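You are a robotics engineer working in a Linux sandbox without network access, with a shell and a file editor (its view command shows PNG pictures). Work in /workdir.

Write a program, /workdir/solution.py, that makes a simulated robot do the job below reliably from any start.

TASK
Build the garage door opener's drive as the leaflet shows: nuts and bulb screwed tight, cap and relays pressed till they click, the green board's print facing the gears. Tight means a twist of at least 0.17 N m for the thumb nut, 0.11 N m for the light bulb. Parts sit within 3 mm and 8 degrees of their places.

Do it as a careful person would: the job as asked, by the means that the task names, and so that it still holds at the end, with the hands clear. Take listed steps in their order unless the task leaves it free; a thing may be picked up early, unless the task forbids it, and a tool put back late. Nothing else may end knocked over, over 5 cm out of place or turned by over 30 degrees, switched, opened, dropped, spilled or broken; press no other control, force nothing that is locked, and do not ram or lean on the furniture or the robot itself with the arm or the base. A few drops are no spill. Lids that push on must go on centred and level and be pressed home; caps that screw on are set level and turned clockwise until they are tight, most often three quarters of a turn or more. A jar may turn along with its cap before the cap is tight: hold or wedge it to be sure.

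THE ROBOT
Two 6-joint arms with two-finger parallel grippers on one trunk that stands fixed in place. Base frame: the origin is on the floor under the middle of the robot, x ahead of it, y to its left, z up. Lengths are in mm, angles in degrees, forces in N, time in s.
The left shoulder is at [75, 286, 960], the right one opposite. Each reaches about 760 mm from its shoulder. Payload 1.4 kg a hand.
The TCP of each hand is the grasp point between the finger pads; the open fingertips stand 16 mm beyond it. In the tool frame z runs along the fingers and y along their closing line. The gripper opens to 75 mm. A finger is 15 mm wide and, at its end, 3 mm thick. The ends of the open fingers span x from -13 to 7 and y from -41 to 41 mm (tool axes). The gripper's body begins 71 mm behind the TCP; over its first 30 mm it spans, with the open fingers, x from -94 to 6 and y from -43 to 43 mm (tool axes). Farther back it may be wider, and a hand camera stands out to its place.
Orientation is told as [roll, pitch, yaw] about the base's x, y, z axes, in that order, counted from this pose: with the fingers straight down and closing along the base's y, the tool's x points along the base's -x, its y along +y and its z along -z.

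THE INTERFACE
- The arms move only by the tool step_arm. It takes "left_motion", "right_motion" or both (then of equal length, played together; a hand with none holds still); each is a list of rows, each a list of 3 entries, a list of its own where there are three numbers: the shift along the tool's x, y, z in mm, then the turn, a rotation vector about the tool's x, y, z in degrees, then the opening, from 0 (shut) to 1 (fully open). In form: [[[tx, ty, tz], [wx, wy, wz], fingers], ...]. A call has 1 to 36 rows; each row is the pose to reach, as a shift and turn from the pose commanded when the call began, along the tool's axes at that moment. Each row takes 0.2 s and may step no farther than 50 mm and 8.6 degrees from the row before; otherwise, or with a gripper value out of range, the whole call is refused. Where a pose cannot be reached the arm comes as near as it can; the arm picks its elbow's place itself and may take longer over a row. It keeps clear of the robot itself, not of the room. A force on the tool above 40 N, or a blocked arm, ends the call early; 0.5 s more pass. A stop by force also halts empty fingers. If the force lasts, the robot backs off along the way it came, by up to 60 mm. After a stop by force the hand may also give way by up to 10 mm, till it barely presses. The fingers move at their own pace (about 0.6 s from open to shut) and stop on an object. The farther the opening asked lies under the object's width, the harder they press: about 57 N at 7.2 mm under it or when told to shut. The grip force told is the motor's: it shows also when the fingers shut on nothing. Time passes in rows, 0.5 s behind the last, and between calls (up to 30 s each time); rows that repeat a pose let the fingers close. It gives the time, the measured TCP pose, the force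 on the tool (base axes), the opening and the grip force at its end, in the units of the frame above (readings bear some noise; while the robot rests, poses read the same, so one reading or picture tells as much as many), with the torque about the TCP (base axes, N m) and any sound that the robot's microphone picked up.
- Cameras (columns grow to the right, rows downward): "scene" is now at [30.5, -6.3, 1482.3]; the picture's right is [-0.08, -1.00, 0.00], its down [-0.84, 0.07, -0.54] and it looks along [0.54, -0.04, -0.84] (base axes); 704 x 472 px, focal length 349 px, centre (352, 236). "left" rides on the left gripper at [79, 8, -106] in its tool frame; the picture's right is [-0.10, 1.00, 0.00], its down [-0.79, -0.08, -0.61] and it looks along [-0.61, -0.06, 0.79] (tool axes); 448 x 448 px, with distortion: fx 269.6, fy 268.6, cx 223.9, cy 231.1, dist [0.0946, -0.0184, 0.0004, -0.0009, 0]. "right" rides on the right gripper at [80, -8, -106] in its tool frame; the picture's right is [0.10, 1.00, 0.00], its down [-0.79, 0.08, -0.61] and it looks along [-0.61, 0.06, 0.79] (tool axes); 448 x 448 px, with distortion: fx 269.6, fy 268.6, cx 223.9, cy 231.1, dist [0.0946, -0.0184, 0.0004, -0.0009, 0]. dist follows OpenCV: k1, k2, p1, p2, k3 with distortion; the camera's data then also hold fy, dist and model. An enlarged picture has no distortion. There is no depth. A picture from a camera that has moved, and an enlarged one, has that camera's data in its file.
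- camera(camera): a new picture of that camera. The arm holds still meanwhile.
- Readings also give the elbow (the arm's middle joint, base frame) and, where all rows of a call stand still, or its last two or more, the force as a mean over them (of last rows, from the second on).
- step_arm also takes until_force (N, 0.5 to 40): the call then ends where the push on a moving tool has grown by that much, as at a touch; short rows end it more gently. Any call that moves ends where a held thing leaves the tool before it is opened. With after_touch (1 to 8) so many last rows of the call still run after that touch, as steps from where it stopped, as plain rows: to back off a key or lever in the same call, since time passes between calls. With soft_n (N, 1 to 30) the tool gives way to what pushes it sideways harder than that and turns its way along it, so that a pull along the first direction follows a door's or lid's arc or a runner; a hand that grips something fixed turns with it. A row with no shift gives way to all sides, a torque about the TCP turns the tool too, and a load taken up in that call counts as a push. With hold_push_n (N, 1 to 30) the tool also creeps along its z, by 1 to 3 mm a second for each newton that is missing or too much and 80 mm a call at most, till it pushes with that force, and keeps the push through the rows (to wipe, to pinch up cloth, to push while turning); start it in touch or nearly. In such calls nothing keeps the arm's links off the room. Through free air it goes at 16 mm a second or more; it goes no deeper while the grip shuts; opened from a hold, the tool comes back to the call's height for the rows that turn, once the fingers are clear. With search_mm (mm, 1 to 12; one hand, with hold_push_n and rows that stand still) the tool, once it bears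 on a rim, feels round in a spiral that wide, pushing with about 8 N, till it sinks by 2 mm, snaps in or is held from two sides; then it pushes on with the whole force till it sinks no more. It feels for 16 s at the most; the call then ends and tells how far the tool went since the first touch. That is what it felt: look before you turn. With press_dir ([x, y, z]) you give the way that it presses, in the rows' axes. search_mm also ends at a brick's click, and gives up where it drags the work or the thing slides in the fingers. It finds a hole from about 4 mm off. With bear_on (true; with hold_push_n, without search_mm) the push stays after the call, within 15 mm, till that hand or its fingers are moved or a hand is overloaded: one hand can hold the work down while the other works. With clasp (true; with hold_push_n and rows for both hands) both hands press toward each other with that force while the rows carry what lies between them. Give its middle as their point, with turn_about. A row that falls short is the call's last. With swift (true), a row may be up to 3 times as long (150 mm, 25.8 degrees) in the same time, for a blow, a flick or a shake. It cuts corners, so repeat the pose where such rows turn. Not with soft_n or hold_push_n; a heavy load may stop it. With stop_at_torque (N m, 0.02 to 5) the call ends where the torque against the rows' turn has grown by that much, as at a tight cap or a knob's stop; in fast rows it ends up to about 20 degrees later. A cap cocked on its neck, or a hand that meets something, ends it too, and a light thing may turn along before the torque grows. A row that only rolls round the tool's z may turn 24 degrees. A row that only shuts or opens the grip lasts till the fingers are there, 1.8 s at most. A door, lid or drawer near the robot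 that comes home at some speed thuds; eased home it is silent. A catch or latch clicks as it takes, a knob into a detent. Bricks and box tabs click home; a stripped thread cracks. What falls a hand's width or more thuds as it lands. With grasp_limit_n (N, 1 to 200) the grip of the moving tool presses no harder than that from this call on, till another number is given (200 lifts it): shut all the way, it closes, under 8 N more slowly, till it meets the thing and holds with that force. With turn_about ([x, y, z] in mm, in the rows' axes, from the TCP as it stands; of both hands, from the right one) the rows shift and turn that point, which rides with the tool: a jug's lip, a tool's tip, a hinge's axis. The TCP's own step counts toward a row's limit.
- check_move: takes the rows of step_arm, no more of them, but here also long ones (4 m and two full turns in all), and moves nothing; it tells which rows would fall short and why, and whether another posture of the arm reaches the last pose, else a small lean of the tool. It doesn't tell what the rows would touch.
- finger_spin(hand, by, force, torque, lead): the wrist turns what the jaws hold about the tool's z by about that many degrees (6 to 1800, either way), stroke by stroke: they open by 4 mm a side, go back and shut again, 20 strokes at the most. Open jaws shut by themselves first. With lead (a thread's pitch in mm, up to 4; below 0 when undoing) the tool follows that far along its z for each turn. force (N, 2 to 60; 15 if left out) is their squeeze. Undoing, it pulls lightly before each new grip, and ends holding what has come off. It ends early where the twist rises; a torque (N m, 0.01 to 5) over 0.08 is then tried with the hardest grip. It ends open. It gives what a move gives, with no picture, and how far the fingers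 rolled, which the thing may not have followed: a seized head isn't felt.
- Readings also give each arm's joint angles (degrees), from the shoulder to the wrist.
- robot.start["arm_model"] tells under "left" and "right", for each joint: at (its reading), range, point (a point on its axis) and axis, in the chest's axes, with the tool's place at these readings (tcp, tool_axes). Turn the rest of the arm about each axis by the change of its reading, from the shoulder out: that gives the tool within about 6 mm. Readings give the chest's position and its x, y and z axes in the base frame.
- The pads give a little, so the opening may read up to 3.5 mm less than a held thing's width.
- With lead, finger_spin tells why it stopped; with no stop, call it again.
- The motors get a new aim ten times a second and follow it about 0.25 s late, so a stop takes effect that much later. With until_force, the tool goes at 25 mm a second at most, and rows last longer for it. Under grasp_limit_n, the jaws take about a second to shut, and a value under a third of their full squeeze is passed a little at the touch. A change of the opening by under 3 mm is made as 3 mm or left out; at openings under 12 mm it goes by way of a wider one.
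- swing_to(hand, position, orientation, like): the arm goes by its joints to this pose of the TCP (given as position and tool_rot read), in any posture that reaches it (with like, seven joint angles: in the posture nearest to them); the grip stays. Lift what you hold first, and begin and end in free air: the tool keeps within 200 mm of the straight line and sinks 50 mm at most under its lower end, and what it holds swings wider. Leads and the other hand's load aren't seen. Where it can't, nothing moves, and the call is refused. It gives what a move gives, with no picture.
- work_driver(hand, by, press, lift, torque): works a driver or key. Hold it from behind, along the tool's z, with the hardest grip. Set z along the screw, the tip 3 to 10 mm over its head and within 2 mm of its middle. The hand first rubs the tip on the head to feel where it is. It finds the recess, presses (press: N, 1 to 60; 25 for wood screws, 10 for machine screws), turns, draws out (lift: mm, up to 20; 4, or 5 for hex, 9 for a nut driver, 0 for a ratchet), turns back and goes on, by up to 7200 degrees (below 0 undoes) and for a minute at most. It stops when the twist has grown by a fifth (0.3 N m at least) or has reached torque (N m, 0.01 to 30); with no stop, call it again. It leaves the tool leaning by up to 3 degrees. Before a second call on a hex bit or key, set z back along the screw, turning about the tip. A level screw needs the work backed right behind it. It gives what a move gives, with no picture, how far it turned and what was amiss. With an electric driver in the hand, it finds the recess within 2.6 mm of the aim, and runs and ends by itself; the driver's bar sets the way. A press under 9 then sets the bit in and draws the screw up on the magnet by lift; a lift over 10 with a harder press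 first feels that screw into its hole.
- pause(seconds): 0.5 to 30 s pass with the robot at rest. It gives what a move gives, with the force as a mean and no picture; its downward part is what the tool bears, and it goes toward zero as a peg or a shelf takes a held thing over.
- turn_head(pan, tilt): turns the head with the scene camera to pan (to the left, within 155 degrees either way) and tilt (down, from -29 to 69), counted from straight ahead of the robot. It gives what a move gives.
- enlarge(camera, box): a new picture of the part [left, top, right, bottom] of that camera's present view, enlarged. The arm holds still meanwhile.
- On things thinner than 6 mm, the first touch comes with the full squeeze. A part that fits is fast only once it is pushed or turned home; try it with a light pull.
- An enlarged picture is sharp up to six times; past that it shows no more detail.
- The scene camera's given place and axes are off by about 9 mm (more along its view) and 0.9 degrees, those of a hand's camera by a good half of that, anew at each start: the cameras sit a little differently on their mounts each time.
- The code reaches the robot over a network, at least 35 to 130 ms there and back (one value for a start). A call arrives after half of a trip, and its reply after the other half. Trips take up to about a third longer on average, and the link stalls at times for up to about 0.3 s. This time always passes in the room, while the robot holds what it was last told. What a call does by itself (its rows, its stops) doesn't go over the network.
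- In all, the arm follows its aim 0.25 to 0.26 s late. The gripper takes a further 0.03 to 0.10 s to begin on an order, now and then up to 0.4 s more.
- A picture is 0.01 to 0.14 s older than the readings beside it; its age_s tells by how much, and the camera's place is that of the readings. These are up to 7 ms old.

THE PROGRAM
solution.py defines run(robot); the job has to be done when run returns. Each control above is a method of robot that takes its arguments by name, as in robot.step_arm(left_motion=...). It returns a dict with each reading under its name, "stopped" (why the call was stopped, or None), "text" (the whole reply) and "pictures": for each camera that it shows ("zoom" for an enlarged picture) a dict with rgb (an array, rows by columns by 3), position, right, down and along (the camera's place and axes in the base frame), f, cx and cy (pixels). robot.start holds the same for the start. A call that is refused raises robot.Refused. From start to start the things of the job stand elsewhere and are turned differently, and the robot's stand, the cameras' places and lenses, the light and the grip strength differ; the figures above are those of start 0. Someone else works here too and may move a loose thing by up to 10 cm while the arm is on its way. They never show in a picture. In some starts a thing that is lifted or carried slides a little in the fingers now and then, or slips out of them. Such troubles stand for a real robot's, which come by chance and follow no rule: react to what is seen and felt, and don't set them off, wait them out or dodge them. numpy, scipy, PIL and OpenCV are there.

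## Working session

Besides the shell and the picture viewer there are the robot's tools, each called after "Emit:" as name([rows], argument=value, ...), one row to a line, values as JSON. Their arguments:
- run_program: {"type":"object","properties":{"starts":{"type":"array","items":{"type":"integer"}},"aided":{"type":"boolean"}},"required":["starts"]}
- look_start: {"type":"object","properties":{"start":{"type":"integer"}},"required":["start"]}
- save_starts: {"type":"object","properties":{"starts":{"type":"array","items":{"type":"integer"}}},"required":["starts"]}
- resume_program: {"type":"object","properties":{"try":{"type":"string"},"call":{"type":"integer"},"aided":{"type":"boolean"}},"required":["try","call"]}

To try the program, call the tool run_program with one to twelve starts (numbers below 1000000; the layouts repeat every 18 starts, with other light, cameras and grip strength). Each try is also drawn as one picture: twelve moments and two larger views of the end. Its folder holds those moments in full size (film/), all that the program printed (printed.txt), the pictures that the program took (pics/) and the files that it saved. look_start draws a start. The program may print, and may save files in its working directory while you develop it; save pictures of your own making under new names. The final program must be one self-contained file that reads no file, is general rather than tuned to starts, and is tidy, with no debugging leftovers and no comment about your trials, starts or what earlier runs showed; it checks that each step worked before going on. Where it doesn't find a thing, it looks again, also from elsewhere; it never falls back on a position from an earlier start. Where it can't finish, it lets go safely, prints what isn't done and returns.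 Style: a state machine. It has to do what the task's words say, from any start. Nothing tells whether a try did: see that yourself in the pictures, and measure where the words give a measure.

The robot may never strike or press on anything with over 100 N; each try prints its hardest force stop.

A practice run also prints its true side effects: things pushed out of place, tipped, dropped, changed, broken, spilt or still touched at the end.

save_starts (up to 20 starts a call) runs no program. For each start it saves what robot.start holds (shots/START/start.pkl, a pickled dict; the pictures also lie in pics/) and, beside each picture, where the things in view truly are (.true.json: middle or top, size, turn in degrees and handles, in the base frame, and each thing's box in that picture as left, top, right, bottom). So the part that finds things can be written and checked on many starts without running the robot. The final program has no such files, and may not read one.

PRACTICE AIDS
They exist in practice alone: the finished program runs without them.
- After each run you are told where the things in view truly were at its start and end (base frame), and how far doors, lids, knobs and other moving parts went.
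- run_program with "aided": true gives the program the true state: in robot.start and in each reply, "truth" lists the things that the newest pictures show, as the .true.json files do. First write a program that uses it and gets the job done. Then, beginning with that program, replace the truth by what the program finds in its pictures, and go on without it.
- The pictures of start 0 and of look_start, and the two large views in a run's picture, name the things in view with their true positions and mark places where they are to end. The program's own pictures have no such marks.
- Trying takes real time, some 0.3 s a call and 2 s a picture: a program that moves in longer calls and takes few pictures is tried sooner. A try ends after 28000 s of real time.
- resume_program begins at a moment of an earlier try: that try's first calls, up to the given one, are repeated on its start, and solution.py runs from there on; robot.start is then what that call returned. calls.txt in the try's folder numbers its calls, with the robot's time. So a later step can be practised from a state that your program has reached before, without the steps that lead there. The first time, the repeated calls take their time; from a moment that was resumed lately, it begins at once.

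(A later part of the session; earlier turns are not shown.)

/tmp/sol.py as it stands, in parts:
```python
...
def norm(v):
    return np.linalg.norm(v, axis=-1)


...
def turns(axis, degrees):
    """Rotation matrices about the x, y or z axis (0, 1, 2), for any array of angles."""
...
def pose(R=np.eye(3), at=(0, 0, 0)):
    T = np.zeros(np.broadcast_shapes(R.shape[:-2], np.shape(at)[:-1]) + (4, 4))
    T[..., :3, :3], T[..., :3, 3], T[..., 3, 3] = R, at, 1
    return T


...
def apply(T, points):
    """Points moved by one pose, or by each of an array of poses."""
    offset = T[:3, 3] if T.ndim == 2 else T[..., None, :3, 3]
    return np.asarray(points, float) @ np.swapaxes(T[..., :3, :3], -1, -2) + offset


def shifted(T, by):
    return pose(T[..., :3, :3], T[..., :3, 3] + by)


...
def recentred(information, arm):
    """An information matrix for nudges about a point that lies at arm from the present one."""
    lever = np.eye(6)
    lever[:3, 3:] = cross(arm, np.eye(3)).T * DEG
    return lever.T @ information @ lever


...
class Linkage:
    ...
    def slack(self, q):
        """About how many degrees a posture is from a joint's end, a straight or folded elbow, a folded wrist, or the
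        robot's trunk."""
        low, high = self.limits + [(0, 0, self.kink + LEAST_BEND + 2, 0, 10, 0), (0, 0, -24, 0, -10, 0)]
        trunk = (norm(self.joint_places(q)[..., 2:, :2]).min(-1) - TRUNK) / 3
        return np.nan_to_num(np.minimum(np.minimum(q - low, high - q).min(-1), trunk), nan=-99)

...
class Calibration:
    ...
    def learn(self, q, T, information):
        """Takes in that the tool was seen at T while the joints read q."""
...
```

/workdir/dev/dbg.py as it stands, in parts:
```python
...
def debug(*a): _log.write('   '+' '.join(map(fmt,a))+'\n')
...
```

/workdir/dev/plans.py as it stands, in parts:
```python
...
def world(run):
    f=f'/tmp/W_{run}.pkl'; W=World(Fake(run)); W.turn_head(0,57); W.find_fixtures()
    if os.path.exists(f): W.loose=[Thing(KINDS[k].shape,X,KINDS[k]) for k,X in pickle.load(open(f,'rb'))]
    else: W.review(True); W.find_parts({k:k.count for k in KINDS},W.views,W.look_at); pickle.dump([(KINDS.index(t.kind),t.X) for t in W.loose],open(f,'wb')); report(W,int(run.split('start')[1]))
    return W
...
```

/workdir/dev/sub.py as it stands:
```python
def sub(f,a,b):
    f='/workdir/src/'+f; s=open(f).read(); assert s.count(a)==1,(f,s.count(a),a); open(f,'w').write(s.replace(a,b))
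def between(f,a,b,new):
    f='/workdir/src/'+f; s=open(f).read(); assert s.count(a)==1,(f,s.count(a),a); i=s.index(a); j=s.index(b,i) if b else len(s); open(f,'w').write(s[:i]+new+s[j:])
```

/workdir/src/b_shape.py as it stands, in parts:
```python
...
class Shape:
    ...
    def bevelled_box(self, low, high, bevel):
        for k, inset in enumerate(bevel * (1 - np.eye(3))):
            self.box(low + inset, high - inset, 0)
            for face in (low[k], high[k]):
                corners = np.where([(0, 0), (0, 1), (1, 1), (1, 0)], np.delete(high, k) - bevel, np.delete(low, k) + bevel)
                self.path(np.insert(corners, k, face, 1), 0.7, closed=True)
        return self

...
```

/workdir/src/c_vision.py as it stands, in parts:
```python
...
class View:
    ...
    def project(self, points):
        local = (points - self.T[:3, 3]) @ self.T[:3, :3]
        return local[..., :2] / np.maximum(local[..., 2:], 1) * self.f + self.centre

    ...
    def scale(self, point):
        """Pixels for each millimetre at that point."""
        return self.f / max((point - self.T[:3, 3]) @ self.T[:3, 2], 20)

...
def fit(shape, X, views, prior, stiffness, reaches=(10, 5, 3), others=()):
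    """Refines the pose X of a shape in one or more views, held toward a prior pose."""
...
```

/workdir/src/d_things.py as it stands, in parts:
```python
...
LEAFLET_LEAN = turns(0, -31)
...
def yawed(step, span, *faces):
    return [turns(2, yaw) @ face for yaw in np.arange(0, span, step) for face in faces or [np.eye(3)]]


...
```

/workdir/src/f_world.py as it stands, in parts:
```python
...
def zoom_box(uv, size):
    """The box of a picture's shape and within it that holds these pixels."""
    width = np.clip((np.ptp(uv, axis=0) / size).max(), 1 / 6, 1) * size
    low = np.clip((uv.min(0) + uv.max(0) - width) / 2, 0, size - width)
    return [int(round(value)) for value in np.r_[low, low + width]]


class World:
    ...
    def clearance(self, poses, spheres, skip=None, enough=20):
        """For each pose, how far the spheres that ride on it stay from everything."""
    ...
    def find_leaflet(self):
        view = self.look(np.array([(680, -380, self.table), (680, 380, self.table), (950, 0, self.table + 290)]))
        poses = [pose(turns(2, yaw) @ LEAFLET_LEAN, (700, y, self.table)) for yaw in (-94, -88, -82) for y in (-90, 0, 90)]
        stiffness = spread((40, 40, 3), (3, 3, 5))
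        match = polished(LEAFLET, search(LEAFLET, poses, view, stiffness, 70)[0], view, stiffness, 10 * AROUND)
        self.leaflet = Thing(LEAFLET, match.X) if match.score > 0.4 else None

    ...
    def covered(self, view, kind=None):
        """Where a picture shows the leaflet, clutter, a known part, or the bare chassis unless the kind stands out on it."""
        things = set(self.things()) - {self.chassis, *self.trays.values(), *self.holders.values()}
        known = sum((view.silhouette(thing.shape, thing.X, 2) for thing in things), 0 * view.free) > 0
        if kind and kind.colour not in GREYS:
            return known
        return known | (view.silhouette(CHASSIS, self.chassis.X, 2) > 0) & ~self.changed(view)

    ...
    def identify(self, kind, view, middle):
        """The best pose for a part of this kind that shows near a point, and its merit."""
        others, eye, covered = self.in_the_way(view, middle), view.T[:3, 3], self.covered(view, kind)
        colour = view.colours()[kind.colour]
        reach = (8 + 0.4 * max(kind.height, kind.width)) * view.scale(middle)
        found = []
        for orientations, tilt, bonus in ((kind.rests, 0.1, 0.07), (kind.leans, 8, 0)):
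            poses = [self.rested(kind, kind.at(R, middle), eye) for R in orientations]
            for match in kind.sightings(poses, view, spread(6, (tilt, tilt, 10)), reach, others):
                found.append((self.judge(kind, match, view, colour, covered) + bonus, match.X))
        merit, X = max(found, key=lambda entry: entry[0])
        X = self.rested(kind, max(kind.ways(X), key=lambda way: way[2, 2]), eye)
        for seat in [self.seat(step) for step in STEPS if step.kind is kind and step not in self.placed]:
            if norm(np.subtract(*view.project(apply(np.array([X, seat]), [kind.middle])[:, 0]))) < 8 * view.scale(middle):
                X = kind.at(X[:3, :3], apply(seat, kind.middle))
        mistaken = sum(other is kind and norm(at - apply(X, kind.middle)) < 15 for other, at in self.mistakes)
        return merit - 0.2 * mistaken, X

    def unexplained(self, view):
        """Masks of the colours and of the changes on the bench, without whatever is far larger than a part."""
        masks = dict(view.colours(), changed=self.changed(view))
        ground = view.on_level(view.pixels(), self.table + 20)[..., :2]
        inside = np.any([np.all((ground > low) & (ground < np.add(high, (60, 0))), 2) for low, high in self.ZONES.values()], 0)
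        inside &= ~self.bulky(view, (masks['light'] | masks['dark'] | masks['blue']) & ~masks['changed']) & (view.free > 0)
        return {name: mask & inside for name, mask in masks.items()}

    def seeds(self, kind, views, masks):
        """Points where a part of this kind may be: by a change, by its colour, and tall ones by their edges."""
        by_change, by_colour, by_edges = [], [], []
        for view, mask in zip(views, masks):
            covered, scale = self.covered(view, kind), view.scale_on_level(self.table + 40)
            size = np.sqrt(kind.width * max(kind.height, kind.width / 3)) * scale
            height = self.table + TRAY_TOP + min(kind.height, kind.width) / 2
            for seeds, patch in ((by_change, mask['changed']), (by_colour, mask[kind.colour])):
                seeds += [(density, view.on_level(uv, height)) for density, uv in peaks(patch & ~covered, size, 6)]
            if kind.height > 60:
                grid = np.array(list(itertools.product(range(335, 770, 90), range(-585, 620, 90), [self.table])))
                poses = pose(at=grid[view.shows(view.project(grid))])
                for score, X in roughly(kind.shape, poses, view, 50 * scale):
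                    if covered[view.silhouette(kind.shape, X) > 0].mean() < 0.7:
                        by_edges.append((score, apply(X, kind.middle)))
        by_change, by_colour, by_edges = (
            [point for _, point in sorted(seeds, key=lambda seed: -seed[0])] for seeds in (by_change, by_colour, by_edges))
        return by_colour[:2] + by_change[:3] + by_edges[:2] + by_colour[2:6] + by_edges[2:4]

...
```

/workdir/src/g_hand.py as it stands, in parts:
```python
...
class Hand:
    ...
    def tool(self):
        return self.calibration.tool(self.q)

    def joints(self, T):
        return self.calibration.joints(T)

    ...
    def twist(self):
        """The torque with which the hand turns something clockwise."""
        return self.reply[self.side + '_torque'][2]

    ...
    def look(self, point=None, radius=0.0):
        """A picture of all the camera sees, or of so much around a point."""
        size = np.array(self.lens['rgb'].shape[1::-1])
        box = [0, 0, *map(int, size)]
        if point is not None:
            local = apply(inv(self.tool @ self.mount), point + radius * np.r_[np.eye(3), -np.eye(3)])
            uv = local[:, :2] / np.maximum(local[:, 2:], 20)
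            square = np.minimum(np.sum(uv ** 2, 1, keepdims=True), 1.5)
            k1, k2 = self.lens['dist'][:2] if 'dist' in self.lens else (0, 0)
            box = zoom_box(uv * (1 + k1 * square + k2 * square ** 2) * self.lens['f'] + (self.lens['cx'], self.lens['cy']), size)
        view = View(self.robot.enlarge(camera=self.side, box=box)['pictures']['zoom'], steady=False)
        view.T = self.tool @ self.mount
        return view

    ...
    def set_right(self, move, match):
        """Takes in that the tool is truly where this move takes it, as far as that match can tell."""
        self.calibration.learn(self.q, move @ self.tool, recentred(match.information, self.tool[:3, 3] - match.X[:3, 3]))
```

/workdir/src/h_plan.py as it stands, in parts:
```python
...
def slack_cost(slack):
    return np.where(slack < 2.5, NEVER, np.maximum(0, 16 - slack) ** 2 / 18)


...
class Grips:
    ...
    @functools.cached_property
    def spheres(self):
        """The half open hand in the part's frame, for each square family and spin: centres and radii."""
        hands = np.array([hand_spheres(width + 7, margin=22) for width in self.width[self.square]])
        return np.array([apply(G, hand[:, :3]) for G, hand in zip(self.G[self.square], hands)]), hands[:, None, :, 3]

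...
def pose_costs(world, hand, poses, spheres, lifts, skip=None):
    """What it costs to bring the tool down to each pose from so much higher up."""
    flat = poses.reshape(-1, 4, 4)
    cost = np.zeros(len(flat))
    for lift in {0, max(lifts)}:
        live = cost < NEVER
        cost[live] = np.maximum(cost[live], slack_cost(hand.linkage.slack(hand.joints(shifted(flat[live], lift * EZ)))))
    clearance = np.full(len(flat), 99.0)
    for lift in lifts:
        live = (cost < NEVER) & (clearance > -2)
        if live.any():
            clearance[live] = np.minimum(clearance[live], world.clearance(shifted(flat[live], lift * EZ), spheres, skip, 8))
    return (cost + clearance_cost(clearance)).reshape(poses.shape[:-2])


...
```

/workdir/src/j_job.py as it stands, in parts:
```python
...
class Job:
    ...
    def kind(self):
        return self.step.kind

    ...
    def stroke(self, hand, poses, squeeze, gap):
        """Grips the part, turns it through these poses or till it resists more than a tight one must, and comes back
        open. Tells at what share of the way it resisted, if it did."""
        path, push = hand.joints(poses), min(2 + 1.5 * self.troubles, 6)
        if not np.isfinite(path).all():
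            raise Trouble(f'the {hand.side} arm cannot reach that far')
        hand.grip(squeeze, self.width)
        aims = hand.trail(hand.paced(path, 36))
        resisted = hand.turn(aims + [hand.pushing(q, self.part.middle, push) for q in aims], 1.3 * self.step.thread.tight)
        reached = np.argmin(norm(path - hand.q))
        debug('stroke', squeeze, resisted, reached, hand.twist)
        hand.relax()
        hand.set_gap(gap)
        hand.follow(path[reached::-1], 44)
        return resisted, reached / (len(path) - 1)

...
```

```bash
cd /workdir; cat src/c_vision.py; sed -n 1,256p src/d_things.py
```

```text
# ---------------------------------------------------------------------------------------------
# Vision: shapes are matched to the edges in pictures
# ---------------------------------------------------------------------------------------------
CHANNELS = np.array([[0.33, 0.34, 0.33], [0.7, -0.7, 0], [0.3, 0.3, -0.6]], np.float32)


class View:
    """A picture without distortion, the camera's pose T, the pixels that are free to be used, and the hue that the
    bench's wood has in this camera."""

    def __init__(self, picture, steady=True, wood=None):
        self.rgb, self.steady, self.wood = np.asarray(picture['rgb']), steady, wood
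        self.f, self.centre = picture['f'], np.array([picture['cx'], picture['cy']]) - 0.5
        along = unit(picture['along'])
        right = unit(cross(picture['down'], along))
        self.T = pose(np.c_[right, cross(along, right), along], picture['position'])
        self.soft = cv2.GaussianBlur(cv2.transform(self.rgb.astype(np.float32), CHANNELS), (0, 0), 0.7)
        self.free = np.ones(self.rgb.shape[:2], np.uint8)
        self.glare = cv2.erode(np.uint8(self.rgb.min(2) > 244), np.ones((5, 5), np.uint8))
        self.fields = {}

    def project(self, points):
        local = (points - self.T[:3, 3]) @ self.T[:3, :3]
        return local[..., :2] / np.maximum(local[..., 2:], 1) * self.f + self.centre

    def ray(self, uv):
        uv = (np.asarray(uv, float) - self.centre) / self.f
        return unit(np.concatenate([uv, np.ones_like(uv[..., :1])], -1) @ self.T[:3, :3].T)

    def on_level(self, uv, z):
        ray = self.ray(uv)
        return self.T[:3, 3] + ray * ((z - self.T[2, 3]) / np.minimum(ray[..., 2:], -0.05))

    def shows(self, uv, border=3):
        inside = np.all((uv > border) & (uv < np.array(self.free.shape[::-1]) - 1 - border), 1)
        inside[inside] = self.free[uv[inside, 1].astype(int), uv[inside, 0].astype(int)] > 0
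        return inside

    def scale(self, point):
        """Pixels for each millimetre at that point."""
        return self.f / max((point - self.T[:3, 3]) @ self.T[:3, 2], 20)

    def scale_on_level(self, z):
        return self.scale(self.on_level(self.pixels()[self.free > 0].mean(0), z))

    def sample(self, image, points):
        """An image of this view's size, read where a grid of points shows."""
        uv = self.project(points).astype(np.float32)
        return cv2.remap(image, uv[..., 0], uv[..., 1], cv2.INTER_LINEAR)

    def pixels(self):
        return np.dstack(np.indices(self.free.shape)[::-1])

    def silhouette(self, shape, X, grow=0):
        mask = np.zeros_like(self.free)
        for points in shape.hulls():
            corners = np.rint(self.project(apply(X, points)).clip(-9999, 9999)).astype(np.int32)
            cv2.fillConvexPoly(mask, cv2.convexHull(corners), 1)
        return cv2.dilate(mask, np.ones((2 * grow + 1, 2 * grow + 1), np.uint8))

    def tones(self):
        """Logarithms of red over green, of green over blue, and of the brightness."""
        r, g, b = np.moveaxis(np.log(cv2.GaussianBlur(self.rgb.astype(np.float32), (0, 0), 0.8) + 8), 2, 0)
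        return np.dstack([r - g, g - b, (r + g + b) / 3])

    def colours(self):
        """Masks of the parts' colours, judged against the wood's."""
        tones = self.tones()
        a, b, light = np.moveaxis(tones - np.float32([*self.wood, np.percentile(tones[..., 2], 70)]), 2, 0)
        yellow = (b - 1.8 * a > 0.33) & (a > -0.25) & (b > 0.05)
        red, green, blue = a - b > 0.55, (a < -0.3) & (b > -0.15), b < -0.55
        grey = (b < -0.14) & ~(red | green | blue)
        return dict(yellow=yellow, red=red, green=green, blue=blue, light=grey & (light > -0.65),
                    dark=grey & (light < -0.6), orange=(a + b > 0.3 - 0.25 * light) & (b > 0.12) & ~yellow)

    def edge_field(self, blur):
        """Edge directions as doubled angles, so that parallel edges add up and crossing ones cancel."""
        if blur not in self.fields:
            gx, gy = (cv2.Sobel(self.soft, cv2.CV_32F, *order, scale=1 / 8) for order in ((1, 0), (0, 1)))
            xx, yy, xy = (gx * gx).sum(2), (gy * gy).sum(2), (gx * gy).sum(2)
            faint = (0.035 * (self.soft[..., 0] + 40)) ** 2
            field = np.dstack([xx - yy, 2 * xy]) * (self.free / (xx + yy + faint))[..., None]
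            self.fields[blur] = cv2.GaussianBlur(field, (0, 0), blur) * np.float32(np.sqrt(1 + blur ** 2 / 1.5))
        return self.fields[blur]

    def edges_across(self, uv, normal, reach):
        """The offsets and strengths of the four best edges along each normal."""
        steps = np.arange(-reach - 2, reach + 3, dtype=np.float32)
        strip = 0
        for side in (-1.3, 0, 1.3):
            x = uv[:, :1] + steps * normal[:, :1] + side * normal[:, 1:]
            y = uv[:, 1:] + steps * normal[:, 1:] - side * normal[:, :1]
            strip = strip + cv2.remap(self.soft, x.astype(np.float32), y.astype(np.float32), cv2.INTER_LINEAR,
                                      borderMode=cv2.BORDER_REPLICATE) / 3
        slope = np.sqrt(np.sum((strip[:, 2:] - strip[:, :-2]) ** 2, 2)) / 2
        before, here, after = slope[:, :-2], slope[:, 1:-1], slope[:, 2:]
        offset = steps[2:-2] + 0.5 * (after - before) / np.maximum(2 * here - before - after, 1e-6)
        faint = 0.03 * (strip[:, 2:-2, 0] + 40)
        strength = np.where((here > before) & (here >= after), here ** 2 / (here ** 2 + faint ** 2), 0)
        best = np.argsort(-strength * (1 + here / 500), 1)[:, :4]
        return np.clip(np.take_along_axis(offset, best, 1), -99, 99), np.take_along_axis(strength, best, 1)


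def seen_edges(shape, X, view, others=(), most=900):
    """Which samples of the shape's outline the view shows, with their pixels, normals and weights."""
    eye = apply(inv(X), view.T[:3, 3])
    rows = shape.outline(eye)
    points = apply(X, rows[:, :3])
    uv = view.project(points)
    keep = np.flatnonzero(view.shows(uv) & (rows[:, 6] > 0) & ((points - view.T[:3, 3]) @ view.T[:3, 2] > 20))
    if len(keep) > 2 * most:
        keep = keep[(np.arange(2 * most) * 0.6180339 % 1 * len(keep)).astype(int)]
    keep = keep[~shape.hides(rows[keep, :3], eye)]
    for other, T in others:
        back = inv(T)
        keep = keep[~other.hides(apply(back, points[keep]), apply(back, view.T[:3, 3]), 0.3)]
    tangent = unit(view.project(points[keep] + 0.1 * rows[keep, 3:6] @ X[:3, :3].T) - uv[keep])
    return keep, uv[keep], tangent[:, ::-1] * (1, -1), rows[keep, 6]


def best_shift(view, uv, normal, weight, reach, blur=2.0):
    """The shift in pixels that lays these edge samples best on the picture's edges, and its score."""
    if len(uv) < 10:
        return np.zeros(2), 0.0
    low = np.floor(uv.min(0)).astype(int)
    at = np.rint(uv).astype(int) - low
    stencil = np.zeros((at[:, 1].max() + 1, at[:, 0].max() + 1, 2), np.float32)
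    np.add.at(stencil, (at[:, 1], at[:, 0]), weight[:, None] * np.c_[
        normal[:, 0] ** 2 - normal[:, 1] ** 2, 2 * normal[:, 0] * normal[:, 1]])
    field = cv2.copyMakeBorder(view.edge_field(blur), *[reach] * 4, cv2.BORDER_CONSTANT)
    field = field[low[1]:low[1] + stencil.shape[0] + 2 * reach, low[0]:low[0] + stencil.shape[1] + 2 * reach]
    scores = cv2.matchTemplate(field, stencil, cv2.TM_CCORR) / weight.sum()
    _, score, _, where = cv2.minMaxLoc(scores)
    return np.array(where, float) - reach, score


class Match:
    """A fitted pose X, the share of the outline that was found, and the fit's information matrix."""

    def __init__(self, X, score=0.0, count=0, information=np.zeros((6, 6))):
        self.X, self.score, self.count, self.information = X, score, count, information

    @property
    def evidence(self):
        """Of two poses of one shape in one view, the likelier explains more edges."""
        return (self.score - 0.25) * self.count ** 0.5


def pick_edges(offsets, strengths, moved, width):
    """Each sample's miss to its likeliest edge, and how far that edge is to be trusted."""
    miss = offsets - moved[:, None]
    likely = strengths * np.exp(-0.5 * (miss / width) ** 2)
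    best = np.argmax(likely, 1)[:, None]
    return np.take_along_axis(miss, best, 1)[:, 0], np.take_along_axis(likely, best, 1)[:, 0]


def fit(shape, X, views, prior, stiffness, reaches=(10, 5, 3), others=()):
    """Refines the pose X of a shape in one or more views, held toward a prior pose."""
    match = Match(X)
    for reach in reaches:
        slopes, offsets, strengths, weights = [], [], [], []
        for view in views:
            keep, uv, normal, weight = seen_edges(shape, X, view, others)
            if len(keep) < 6:
                continue
            points = apply(X, shape.outline(apply(inv(X), view.T[:3, 3]))[keep, :3])
            local = (points - view.T[:3, 3]) @ view.T[:3, :3]
            pull = np.c_[normal, -np.sum(normal * local[:, :2], 1) / local[:, 2]] * (view.f / local[:, 2:])
            pull = pull @ view.T[:3, :3].T
            slopes.append(np.c_[pull, cross(points - X[:3, 3], pull) * DEG])
            found = view.edges_across(uv, normal, reach)
            dazzled = view.glare[uv[:, 1].astype(int), uv[:, 0].astype(int)]
            offsets.append(found[0]), strengths.append(found[1]), weights.append(weight * (1 - 0.85 * dazzled))
        if not slopes:
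            return match
        J, offsets, strengths, weights = map(np.concatenate, (slopes, offsets, strengths, weights))
        share = min(1.0, 60 * len(slopes) / weights.sum())
        step, back = np.zeros(6), difference(prior, X)
        for width in np.array([0.6, 0.5, 0.4, 0.3, 0.25, 0.25]) * reach:
            miss, trust = pick_edges(offsets, strengths, J @ step, width)
            w = trust * weights * share / (0.6 * width) ** 2
            information = J.T @ (J * w[:, None])
            step += np.linalg.solve(information + stiffness, J.T @ (w * miss) + stiffness @ (back - step))
        X = nudged(X, step)
        trust = pick_edges(offsets, strengths, J @ step, 1.2)[1]
        match = Match(X, trust @ weights / weights.sum(), weights.sum(), information)
    return match


def roughly(shape, poses, view, reach, others=(), turning=False):
    """Scores and poses, the best first, after moving each by up to reach pixels onto the picture's edges.
    They slide along the bench in the scene camera, and else shift or turn across the line of sight."""
    tried = []
    for X in poses:
        _, uv, normal, weight = seen_edges(shape, X, view, others, 900 if len(poses) < 6 else 250)
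        shift, score = best_shift(view, uv, normal, weight, int(reach))
        if score > 0:
            ends = uv.mean(0) + [0 * shift, shift]
            if view.steady:
                X = shifted(X, np.subtract(*view.on_level(ends[::-1], X[2, 3])))
            elif turning:
                X = turned(X, arc(*view.ray(ends)), view.T[:3, 3])
            else:
                X = shifted(X, view.T[:3, :2] @ shift / view.scale(X[:3, 3]))
            tried.append((score, X))
    return sorted(tried, key=lambda entry: -entry[0])


def search(shape, poses, view, stiffness, reach, others=(), best=3, turning=False, reaches=(10, 7, 5, 3)):
    """Fits, the best first, of a shape that lies in about one of these poses."""
    matches = [fit(shape, X, [view], X, stiffness, reaches, others)
               for _, X in roughly(shape, poses, view, reach, others, turning)[:best]]
    return sorted(matches, key=lambda match: -match.score) or [Match(poses[0])]


def polished(shape, match, view, stiffness, shifts, others=()):
    """The best of the fits that start from a match and from these shifts of it."""
    starts = [shifted(match.X, shift) for shift in shifts]
    return max([match] + [fit(shape, X, [view], X, stiffness, (5, 4, 3), others) for X in starts], key=lambda m: m.score)


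def peaks(mask, size, count):
    """The pixels around which most of a mask lies, for things of about this size."""
    density = cv2.GaussianBlur(mask.astype(np.float32), (0, 0), size / 3)
    found = []
    for _ in range(count):
        _, most, _, where = cv2.minMaxLoc(density)
        if most < 0.12:
            break
        found.append((most, np.array(where, float)))
        cv2.circle(density, where, int(size), 0, -1)
    return found


def line_contrast(view, middle, along, across):
    """How sharply a thin line or step shows within a millimetre of this stretch."""
    image, best = np.log(view.rgb.astype(np.float32) + 8), 0.0
    a, b = (grid[..., None] for grid in np.meshgrid(np.arange(-2, 2.01, 0.1), np.linspace(-1, 1, 100)))
    for skew in np.linspace(-0.06, 0.06, 5) * norm(along):
        red, green, _ = view.sample(image, middle + b * along + (a + skew * b) * across).mean(0).T
        profile = np.c_[(red + green) / 2, 2 * (red - green)]
        best = max(best, norm(profile[7:-7] - (profile[4:-10] + profile[10:-4]) / 2).max())
    return best
# ---------------------------------------------------------------------------------------------
# The kit. Parts have their origin in the middle of their underside; the chassis has it on the
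# bench, with x toward the motor and y toward the board
# ---------------------------------------------------------------------------------------------
FLOOR = 6.8
BOSS, STUB, CUP, SOCKET = (-45.0, -4.9), (-45.1, -51.8), (26.1, -52.1), (-99.1, 60.5)
STUDS, RELAY_SOCKETS = [(-89.2, -4.8), (-1.0, -4.9)], [(72.15, -52.3), (106.15, -52.3)]
GUIDES = [(-54.2, 72.3), (4.3, 72.3)]
TRAY_TOP = 12.0


def chassis_shape():
    shape = Shape(2.5).box((-125, -85, 0), (125, 85, FLOOR), 0)
    for side in (-1, 1):
        shape.path([(-122, 85 * side, FLOOR), (122, 85 * side, FLOOR)], 0.5)
        shape.box((124 * side - 1, -85, 0), (124 * side + 1, 85, 13.6), 0)
        shape.path([(125 * side, -85, 13.6), (125 * side, 85, 13.6)], 0.4)
    shape.path([(-113.4, -75, 7), (-63.2, -75, 7), (-63.2, -48.9, 7), (-113.4, -48.9, 7)], 0.7, closed=True)
    motor = [(31.9, 30.7, 0.6), (31.9, 44.2, 0), (36, 44.2, 0.6), (36, 96.6, 0.6), (31.9, 96.6, 0), (31.9, 110.1, 0.6)]
    shape.lathe(motor, (0, 34.9, 46.3), EX).box((44.7, 10.4, FLOOR), (96, 54.2, 20), 0.4)
    shape.spacing = 1.5
    shape.lathe([(4.4, -24, 0), (4.4, 30.7, 0)], (0, 34.9, 46.3), EX).tube((-64, 34.9, 46.3), 38, 9.5, 0, EX)
    shape.box((-75.9, 27.9, FLOOR), (-69.3, 41, 54.6), 0.7)
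    for at, outer, inner, top in ((BOSS, 14.86, 9.96, 24.2), (CUP, 20.8, 18, 25.8), (SOCKET, 17, 13.4, 35.15)):
        shape.lathe([(outer, FLOOR, 1), (outer, top, 1)], (*at, 0), bore=inner).ring((*at, top), inner)
    for at in STUDS:
        shape.lathe([(3.9, FLOOR, 1), (3.9, 95.8, 0), (2.9, 97, 1)], (*at, 0))
    shape.lathe([(6.9, FLOOR, 1), (6.9, 39.5, 1), (3.85, 39.5, 0), (3.85, 62.7, 0), (2.8, 63.9, 1)], (*STUB, 0))
    for x, y in RELAY_SOCKETS:
        shape.box((x - 13.66, y - 16.6, FLOOR), (x + 13.66, y + 16.6, 14.2), 0.7)
        for side in (-1, 1):
            shape.box((x + 12.08 * side - 1.58, y - 13.5, 12), (x + 12.08 * side + 1.58, y + 13.5, 21.6), 0)
            shape.box((x - 10.5, y + 15.05 * side - 1.55, 12), (x + 10.5, y + 15.05 * side + 1.55, 21.6), 0)
            shape.path([(x + 13.66 * side, y - 13.5, 21.6), (x + 13.66 * side, y + 13.5, 21.6)])
            shape.path([(x - 10.5, y + 16.6 * side, 21.6), (x + 10.5, y + 16.6 * side, 21.6)])
    for x, y in GUIDES:
        shape.box((x - 4.1, y - 4.1, FLOOR), (x + 4.1, y + 4.1, 32.6), 0.6)
    return shape


def tray_shape(side, slab=True, holders=True):
    """A tray's slab with the blocks that parts rest on, its holders, or both."""
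    shape = Shape(4)
    if slab:
        shape.box((-110, -120, 0), (110, 120, TRAY_TOP), 0.6)
        for x in (-62, -18) if side == 'left' else ():
            shape.box((x - 5, -18, TRAY_TOP), (x + 5, 18, 21), 0)
    shape.spacing = 2
    if holders and side == 'left':
        shape.lathe([(13, TRAY_TOP, 0.5), (13, 29, 0.5)], (-72, 84, 0), bore=6.5)
        for x in (0.5, 72.5):
            shape.lathe([(4.6, TRAY_TOP, 0), (4.6, 21.3, 1)], (x, -84.5, 0))
    elif holders:
        shape.lathe([(20.7, TRAY_TOP, 0.5), (20.7, 27.8, 1)], (78.4, 84.6, 0), bore=14)
        for x, y in itertools.product((-27.2, 27.2), (79.9, 88.6)):
            shape.box((x - 4.6, y - 2.4, TRAY_TOP), (x + 4.6, y + 2.4, 36), 0.3)
    return shape


CHASSIS = chassis_shape()
LEAFLET = Shape(6).box((-214, 0, 0), (214, 3, 303), 0).path(
    [(-214, 0, 0), (214, 0, 0), (214, 0, 303), (-214, 0, 303)], closed=True)
LEAFLET_LEAN = turns(0, -31)
GRIP_POINT = np.array([-0.5, 0.0, 9.0])


def tilts(*rings):
    """Orientations with the axis tilted: each ring gives a tilt and in how many directions."""
    return [rot(level(360 * k / count) * tilt) for tilt, count in rings for k in range(count)]


def yawed(step, span, *faces):
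    return [turns(2, yaw) @ face for yaw in np.arange(0, span, step) for face in faces or [np.eye(3)]]


EITHER_END = tilts((0, 1), (180, 1))
LEANING = tilts((24, 8), (44, 12), (70, 12), (110, 12), (150, 10))


class Kind:
    """A kind of part. It may rest on a flat surface or lean on something. A grip is its azimuth, the width
    there, its point or height on the axis, and a cost. The part fits its place after any turn by spin, and its
    edges repeat after a turn by pitch."""
    face = EZ

    def __init__(self, name, colour, count, shape, grips, rests=EITHER_END, leans=LEANING, spin=15, pitch=0,
                 reversible=False, squeeze=200):
        self.name, self.colour, self.count, self.shape, self.grips = name, colour, count, shape, grips
        self.rests, self.leans, self.pitch, self.reversible, self.squeeze = rests, leans, pitch, reversible, squeeze
        self.round = spin < 90
        self.spins = self.spin(np.arange(0, 360, spin))
        skin = np.concatenate(list(shape.hulls()))
        self.height, self.width = skin[:, 2].max(), 2 * norm(skin[:, :2]).max()
        self.middle = EZ * self.height / 2
        self.skin = shape.edges[::max(1, len(shape.edges) // 120), :3]

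    @property
    def flip(self):
        return pose(turns(0, 180), 2 * self.middle)

    @staticmethod
    def spin(degrees):
        return pose(turns(2, degrees))

    def at(self, R, middle):
        """The pose with this orientation and this middle."""
        return pose(R, middle - R @ self.middle)

    def slant(self, view, X):
        """The cosine of the angle at which the part's face is seen."""
        return unit(apply(inv(X), view.T[:3, 3]) - self.middle) @ self.face

    def telling(self, view, X):
        """How surely a picture shows that the part is this way round (up to 1) or the other (down to -1)."""
        return np.clip((abs(self.slant(view, X)) - 0.15) / 0.45, 0, 1)

    def ways(self, X):
        """The poses that come to the same."""
        return np.array([X, X @ self.flip][:1 + self.reversible])

    def sightings(self, poses, view, stiffness, reach, others):
        """Like search, also trying the teeth at other turns."""
        reaches = (10, 7, 5, 3) if view.steady else (16, 11, 7, 5, 3)
        matches = search(self.shape, poses, view, stiffness, reach, others, best=4, reaches=reaches)
        if self.pitch:
            poses = [match.X @ self.spin(self.pitch * k / 4) for match in matches[:2] for k in range(4)]
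            matches += search(self.shape, poses, view, stiffness, 4, others, reaches=reaches[-4:])
        return sorted(matches, key=lambda match: -match.evidence)


class Marked(Kind):
    """A part whose outline is much the same either way round; only a mark on its face tells."""

    def telling(self, view, X):
        weight, facing = super().telling(view, X), self.slant(view, X) > 0
        if weight == 0:
            return 0.0
        shown = np.clip(self.mark(view, X if facing else X @ self.flip), -0.8, 1)
        debug('mark', self.slant(view, X), shown)
        return weight * (shown if facing else -shown)


class Board(Marked):
    """The printed side carries pieces that are not green."""
    face = -EY
    PIECES = np.array([[(x, -7.6, z) for x in (11, 14, 17) for z in (12, 15, 18)]])
    PLAIN = np.array([[(x, -0.8, z) for x in (-12, -4, 4) for z in (35.5, 37.5, 39.5)]])

    @property
    def flip(self):
        return self.spin(180)

    def mark(self, view, X):
        redness = view.tones()[..., 0].copy()
        pieces, plain = (np.median(view.sample(redness, apply(X, grid))) for grid in (self.PIECES, self.PLAIN))
        return (pieces - plain - 0.15) / 0.1


class Relay(Marked):
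    """The top carries a label with a fine rim."""
    LABEL = np.array([6.5, 9.0])

    def mark(self, view, X):
        top, axes = apply(X, 2 * self.middle), X[:3, :2].T
        near, grain, far = np.array([
            [line_contrast(view, top + side * self.LABEL[k] * axes[k], (self.LABEL[1 - k] - 2) * axes[1 - k], axes[k])
             for k in (0, 1)] for side in (-1, 0, 1)])
        debug('label', np.sort([*near, *far]) * 100, grain * 100)
        return 2 * np.log(np.sort([*near, *far])[2] / (0.012 + 1.5 * grain.mean()) + 1e-3)


class Capacitor(Marked):
    """The top carries pins; the bottom is smooth."""
    DISC = np.array([[(x, y, 61.3) for x in np.arange(-15, 15.1, 0.5)] for y in np.arange(-15, 15.1, 0.5)])

    @property
    def flip(self):
        return pose(turns(0, 180), 61 * EZ)

    def mark(self, view, X):
        tones = view.sample(view.tones(), apply(X, self.DISC)) * (2, 2, 1)
        detail = norm(cv2.GaussianBlur(tones, (0, 0), 1) - cv2.GaussianBlur(tones, (0, 0), 3))
        return 2 * np.log(np.percentile(detail[norm(self.DISC[..., :2]) < 10.5], 97) / 0.07 + 1e-3)


def turned_part(profile, bore=0.0, mouths=(), spacing=1.2):
    shape = Shape(spacing).lathe(profile, bore=bore)
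    for radius, height in mouths:
        shape.ring(height * EZ, radius)
    return shape


def gear_shape(count, root, tip, rim, hub, height, bore):
    hub = turned_part([(hub, rim, 0.6), (hub, height, 1)], bore, [(bore + 0.1, 0), (bore + 0.1, height)])
    return hub.teeth(count, root, tip, 0, rim, bore)


def plate_shape():
    shape = Shape(1.5).box((-59, -16, 0), (59, 16, 5))
    for (x, radius), z in itertools.product(((-44.1, 4.7), (0, 10), (44.1, 4.7)), (0, 5)):
        shape.ring((x, 0, z), radius)
    return shape


def board_shape():
    shape = Shape(1.5).box((-30, -0.8, 0), (30, 0.8, 56))
    shape.box((7, -7.6, 7.5), (21, -0.8, 21.2), 0.8).box((-19, -3.5, 9), (3, -0.8, 19), 0.4)
    shape.box((-19, -2.5, 24.7), (-9, -0.8, 31.6), 0.4).tube((12.8, -0.8, 28.6), 4, 3.6, 0, -EY)
    shape.path([(-14.4, -0.9, 49.4), (-14.4, -0.9, 42.5), (-9.4, -0.9, 42.5)])
    return shape.path([(6.3, -0.9, 49.4), (6.3, -0.9, 42.5)])


def bulb_shape():
    neck = [(9.6, 0, 0.7), (13.2, 3.7, 0), (13.2, 21.9, 0.7), (15.86, 32, 0), (19.5, 41.8, 0)]
    return turned_part(neck, spacing=1.5).ball(53.07, 22.5, -30)


BUSHING = Kind(
    'bushing', 'orange', 2,
    turned_part([(9, 0, 1), (9.5, 0.5, 0.5), (9.5, 12.5, 0.6), (13, 12.5, 1), (13, 16.6, 0.5), (12.5, 17.1, 1)], 6.5,
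                [(7.15, 0), (7.35, 17.1)]),
    [(0, 26, 16, 0), (0, 26, 18.5, 1), (0, 19, 2, 1), (0, 19, -0.5, 2)], EITHER_END + tilts((74, 18)))
SHAFT = Kind(
    'shaft', 'light', 1,
    turned_part([(4.9, 0, 1.5), (6, 1.1, 0.5), (6, 20.4, 0.5), (9, 20.4, 1), (9, 30.4, 1), (6, 30.4, 1), (6, 102.5, 1),
                 (4.45, 104, 1.5)], spacing=1.5),
    [(0, 12, 80, 0), (0, 12, 94, 0.5), (0, 12, 48, 1)], tilts((0, 1), (92, 36)), tilts((6, 4), (82, 24)))
DRIVE_GEAR = Kind(
    'drive gear', 'light', 1, gear_shape(32, 26.1, 29, 14.1, 12.5, 28.1, 6.4),
    [(0, 25, 26.5, 0), (0, 25, 28.5, 1), (0, 58, 3, 4)], leans=tilts((19, 12), (90, 12), (145, 12)), pitch=11.25)
LIMIT_GEAR = Kind(
    'limit gear', 'orange', 1, gear_shape(18, 14.1, 17, 10, 8.5, 21.8, 4.25),
    [(0, 17, 22.5, 0), (0, 34, 11, 3), (0, 34, 1, 4)], pitch=20)
SPROCKET = Kind(
    'sprocket', 'dark', 1, gear_shape(8, 14.1, 20, 4.1, 10.8, 16, 6.55), [(0, 21.6, 17, 0), (0, 40, -1, 6)], pitch=45)
SPACER = Kind(
    'spacer', 'dark', 2, turned_part([(7.95, 0, 1), (7.95, 70, 1)], 4.4, [(4.4, 0), (4.4, 70)], 1.5),
    [(0, 16, 60, 0), (0, 16, 45, 1), (0, 16, 20, 2)], tilts((0, 1), (90, 30)), tilts((78, 24)), reversible=True)
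PLATE = Kind(
    'plate', 'blue', 1, plate_shape(), [(0, 32, 5, 0), (0, 32, 7, 1), (0, 32, (-42, 0, 5), 8), (0, 32, (42, 0, 5), 8)], yawed(7.5, 180), yawed(15, 360, turns(1, 7)),
    spin=180, reversible=True)
NUT = Kind(
    'thumb nut', 'light', 2,
    turned_part([(8, 0, 1), (8, 4, 0.6)], 4.3, [(5, 0), (4.6, 14)]).teeth(24, 11.5, 12.5, 4, 14, 4.3, pointed=True),
    [(0, 25, 12.5, 0), (0, 25, 16, 1.5), (0, 25, 3, 1.5)], EITHER_END + tilts((90, 18)), pitch=15)
CAP = Kind(
    'cap', 'red', 1, turned_part([(10, 0, 1), (10, 9, 0.5), (10, 11.5, 1), (8, 13.55, 1)], mouths=[(6.3, 0)]),
    [(0, 20, 13, 0), (0, 20, 15.5, 1.5), (0, 20, 1, 0.5), (0, 20, -2, 2)], EITHER_END + tilts((90, 18)))
BOARD = Board(
    'board', 'green', 1, board_shape(),
    [(azimuth, 60, height, cost) for azimuth in (90, 270) for height, cost in ((47, 0), (53, 1.5), (36, 1), (15, 3))]
    + [(azimuth, 1.6, (x, 0, 50), 2 + abs(x) / 10) for azimuth in (0, 180) for x in (-18, 0, 18)]
    + [(azimuth, 14, (14, -10.7, 14.3), 25) for azimuth in (90, 270)],
    yawed(12, 360), yawed(20, 360, turns(0, -90)), spin=360)
CAPACITOR = Capacitor(
    'capacitor', 'light', 1,
```

```bash
cd /workdir/dev; export OMP_NUM_THREADS=1; python - <<'E'
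from sub import *
B,C,D,F,G,H,J='b_shape.py','c_vision.py','d_things.py','f_world.py','g_hand.py','h_plan.py','j_job.py'
sub(B,"""                corners = np.where([(0, 0), (0, 1), (1, 1), (1, 0)], np.delete(high, k) - bevel, np.delete(low, k) + bevel)
""","""                ends = np.delete(high, k) - bevel, np.delete(low, k) + bevel
                corners = np.where([(0, 0), (0, 1), (1, 1), (1, 0)], *ends)
""")
sub(C,"""    starts = [shifted(match.X, shift) for shift in shifts]
    return max([match] + [fit(shape, X, [view], X, stiffness, (5, 4, 3), others) for X in starts], key=lambda m: m.score)
""","""    fits = [fit(shape, X, [view], X, stiffness, (5, 4, 3), others) for X in shifted(match.X, shifts)]
    return max([match] + fits, key=lambda entry: entry.score)
""")
sub(D,"""(0, 32, (42, 0, 5), 8)], yawed(7.5, 180), yawed(15, 360, turns(1, 7)),
    spin=180""","""(0, 32, (42, 0, 5), 8)],
    yawed(7.5, 180), yawed(15, 360, turns(1, 7)), spin=180""")
sub(F,"""        poses = [pose(turns(2, yaw) @ LEAFLET_LEAN, (700, y, self.table)) for yaw in (-94, -88, -82) for y in (-90, 0, 90)]
""","""        poses = [pose(turns(2, yaw) @ LEAFLET_LEAN, (700, y, self.table))
                 for yaw in (-94, -88, -82) for y in (-90, 0, 90)]
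""")
sub(F,'''"""Where a picture shows the leaflet, clutter, a known part, or the bare chassis unless the kind stands out on it."""''',
'''"""Where a picture shows the leaflet, clutter or a known part; for grey kinds, the unchanged chassis too."""''')
sub(F,"""            if norm(np.subtract(*view.project(apply(np.array([X, seat]), [kind.middle])[:, 0]))) < 8 * view.scale(middle):
""","""            seen, seated = view.project(apply(np.array([X, seat]), [kind.middle])[:, 0])
            if norm(seen - seated) < 8 * view.scale(middle):
""")
sub(F,"""        inside = np.any([np.all((ground > low) & (ground < np.add(high, (60, 0))), 2) for low, high in self.ZONES.values()], 0)
        inside &= ~self.bulky(view, (masks['light'] | masks['dark'] | masks['blue']) & ~masks['changed']) & (view.free > 0)
""","""        zones = [np.all((ground > low) & (ground < np.add(high, (60, 0))), 2) for low, high in self.ZONES.values()]
        bulky = self.bulky(view, (masks['light'] | masks['dark'] | masks['blue']) & ~masks['changed'])
        inside = np.any(zones, 0) & ~bulky & (view.free > 0)
""")
sub(F,"""        by_change, by_colour, by_edges = (
            [point for _, point in sorted(seeds, key=lambda seed: -seed[0])] for seeds in (by_change, by_colour, by_edges))
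""","""        by_change, by_colour, by_edges = ([point for _, point in sorted(seeds, key=lambda seed: -seed[0])]
                                          for seeds in (by_change, by_colour, by_edges))
""")
sub(G,"""            box = zoom_box(uv * (1 + k1 * square + k2 * square ** 2) * self.lens['f'] + (self.lens['cx'], self.lens['cy']), size)
""","""            distorted = uv * (1 + k1 * square + k2 * square ** 2)
            box = zoom_box(distorted * self.lens['f'] + (self.lens['cx'], self.lens['cy']), size)
""")
sub(G,"""        self.calibration.learn(self.q, move @ self.tool, recentred(match.information, self.tool[:3, 3] - match.X[:3, 3]))
""","""        information = recentred(match.information, self.tool[:3, 3] - match.X[:3, 3])
        self.calibration.learn(self.q, move @ self.tool, information)
""")
between(G,"    @property\n    def twist(self):","    def spheres(self):","")
sub(J,"debug('stroke', squeeze, resisted, reached, hand.twist)","debug('stroke', squeeze, resisted, reached, hand.reply[hand.side + '_torque'][2])")
sub(H,"""        cost[live] = np.maximum(cost[live], slack_cost(hand.linkage.slack(hand.joints(shifted(flat[live], lift * EZ)))))
""","""        slack = hand.linkage.slack(hand.joints(shifted(flat[live], lift * EZ)))
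        cost[live] = np.maximum(cost[live], slack_cost(slack))
""") if False else None
sub(H,"""            clearance[live] = np.minimum(clearance[live], world.clearance(shifted(flat[live], lift * EZ), spheres, skip, 8))
""","""            here = world.clearance(shifted(flat[live], lift * EZ), spheres, skip, 8)
            clearance[live] = np.minimum(clearance[live], here)
""")
E
awk 'length>120 && !/debug/{print FILENAME":"FNR": "$0}' ../src/*.py
```

```text
../src/g_hand.py:167:         """Pushes down at a point from about this pose, ever harder, till something clicks or slips, or up to a force."""
../src/h_plan.py:124:                      for bearing in range(-120, 121, 20) for lean in range(-10, 111, 20) for roll in range(-100, 101, 20)])
../src/h_plan.py:165:         costs = cost + giving + slack_cost(slack_from(taker, taking, HOVER) - 3) + taking[:, 2, 2] + meetings[:, 2, 2] + 1
../src/h_plan.py:225:             costs += (np.arccos(np.clip(-poses[..., 2, 2], -1, 1)) / DEG / 45) ** 2 + 4 * self.tries[hand][families, None]
../src/h_plan.py:288:     crowding = 3 * np.maximum(0, max(kind.width, kind.height) / 20 + 3 - room) + abs(norm(spots - hand.linkage.base) - 480) / 30
../src/h_plan.py:330:     costs = np.array([pose_costs(world, hand, poses, hand_spheres(0, margin=10), (0, ABOVE_ENTRY), part) for hand in hands])
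../src/h_plan.py:347:         return min(world.clearance(poses, spheres, enough=ROOMY).min(), (gaps - np.tile(spheres[:, 3], len(poses))).min(), ROOMY)
../src/j_job.py:54:         return collections.Counter(step.kind for step in self.todo) - collections.Counter(t.kind for t in self.world.loose)
../src/j_job.py:184:         return [([kind.at(R, middle) for R in kind.rests], 0.7, 0.02), ([kind.at(R, middle) for R in kind.leans], 8, -0.04)]
../src/j_job.py:197:                 hand.calibration.learn(hand.q, shifted(before, expected - middle), recentred(spread(1.5, 2), before[:3, 3] - middle))
../src/j_job.py:392:         return aside < within and -2 * within < up < within + self.step.rest * bool(self.step.thread) and turn < 2.4 * within
../src/j_job.py:467:             hand.follow(hand.line(shifted(hand.tool, (gate + (17 if first else 11) - self.off_seat()[2]) * EZ)), 8, within=3)
../src/j_job.py:578:         resisted = hand.turn(aims + [hand.pushing(q, self.part.middle, push) for q in aims], 1.3 * self.step.thread.tight)
../src/j_job.py:591:         poses, height = self.world.seat(self.step) @ self.kind.spin(stroke.angles) @ stroke.G, self.misplaced(self.part.X)[1]
```

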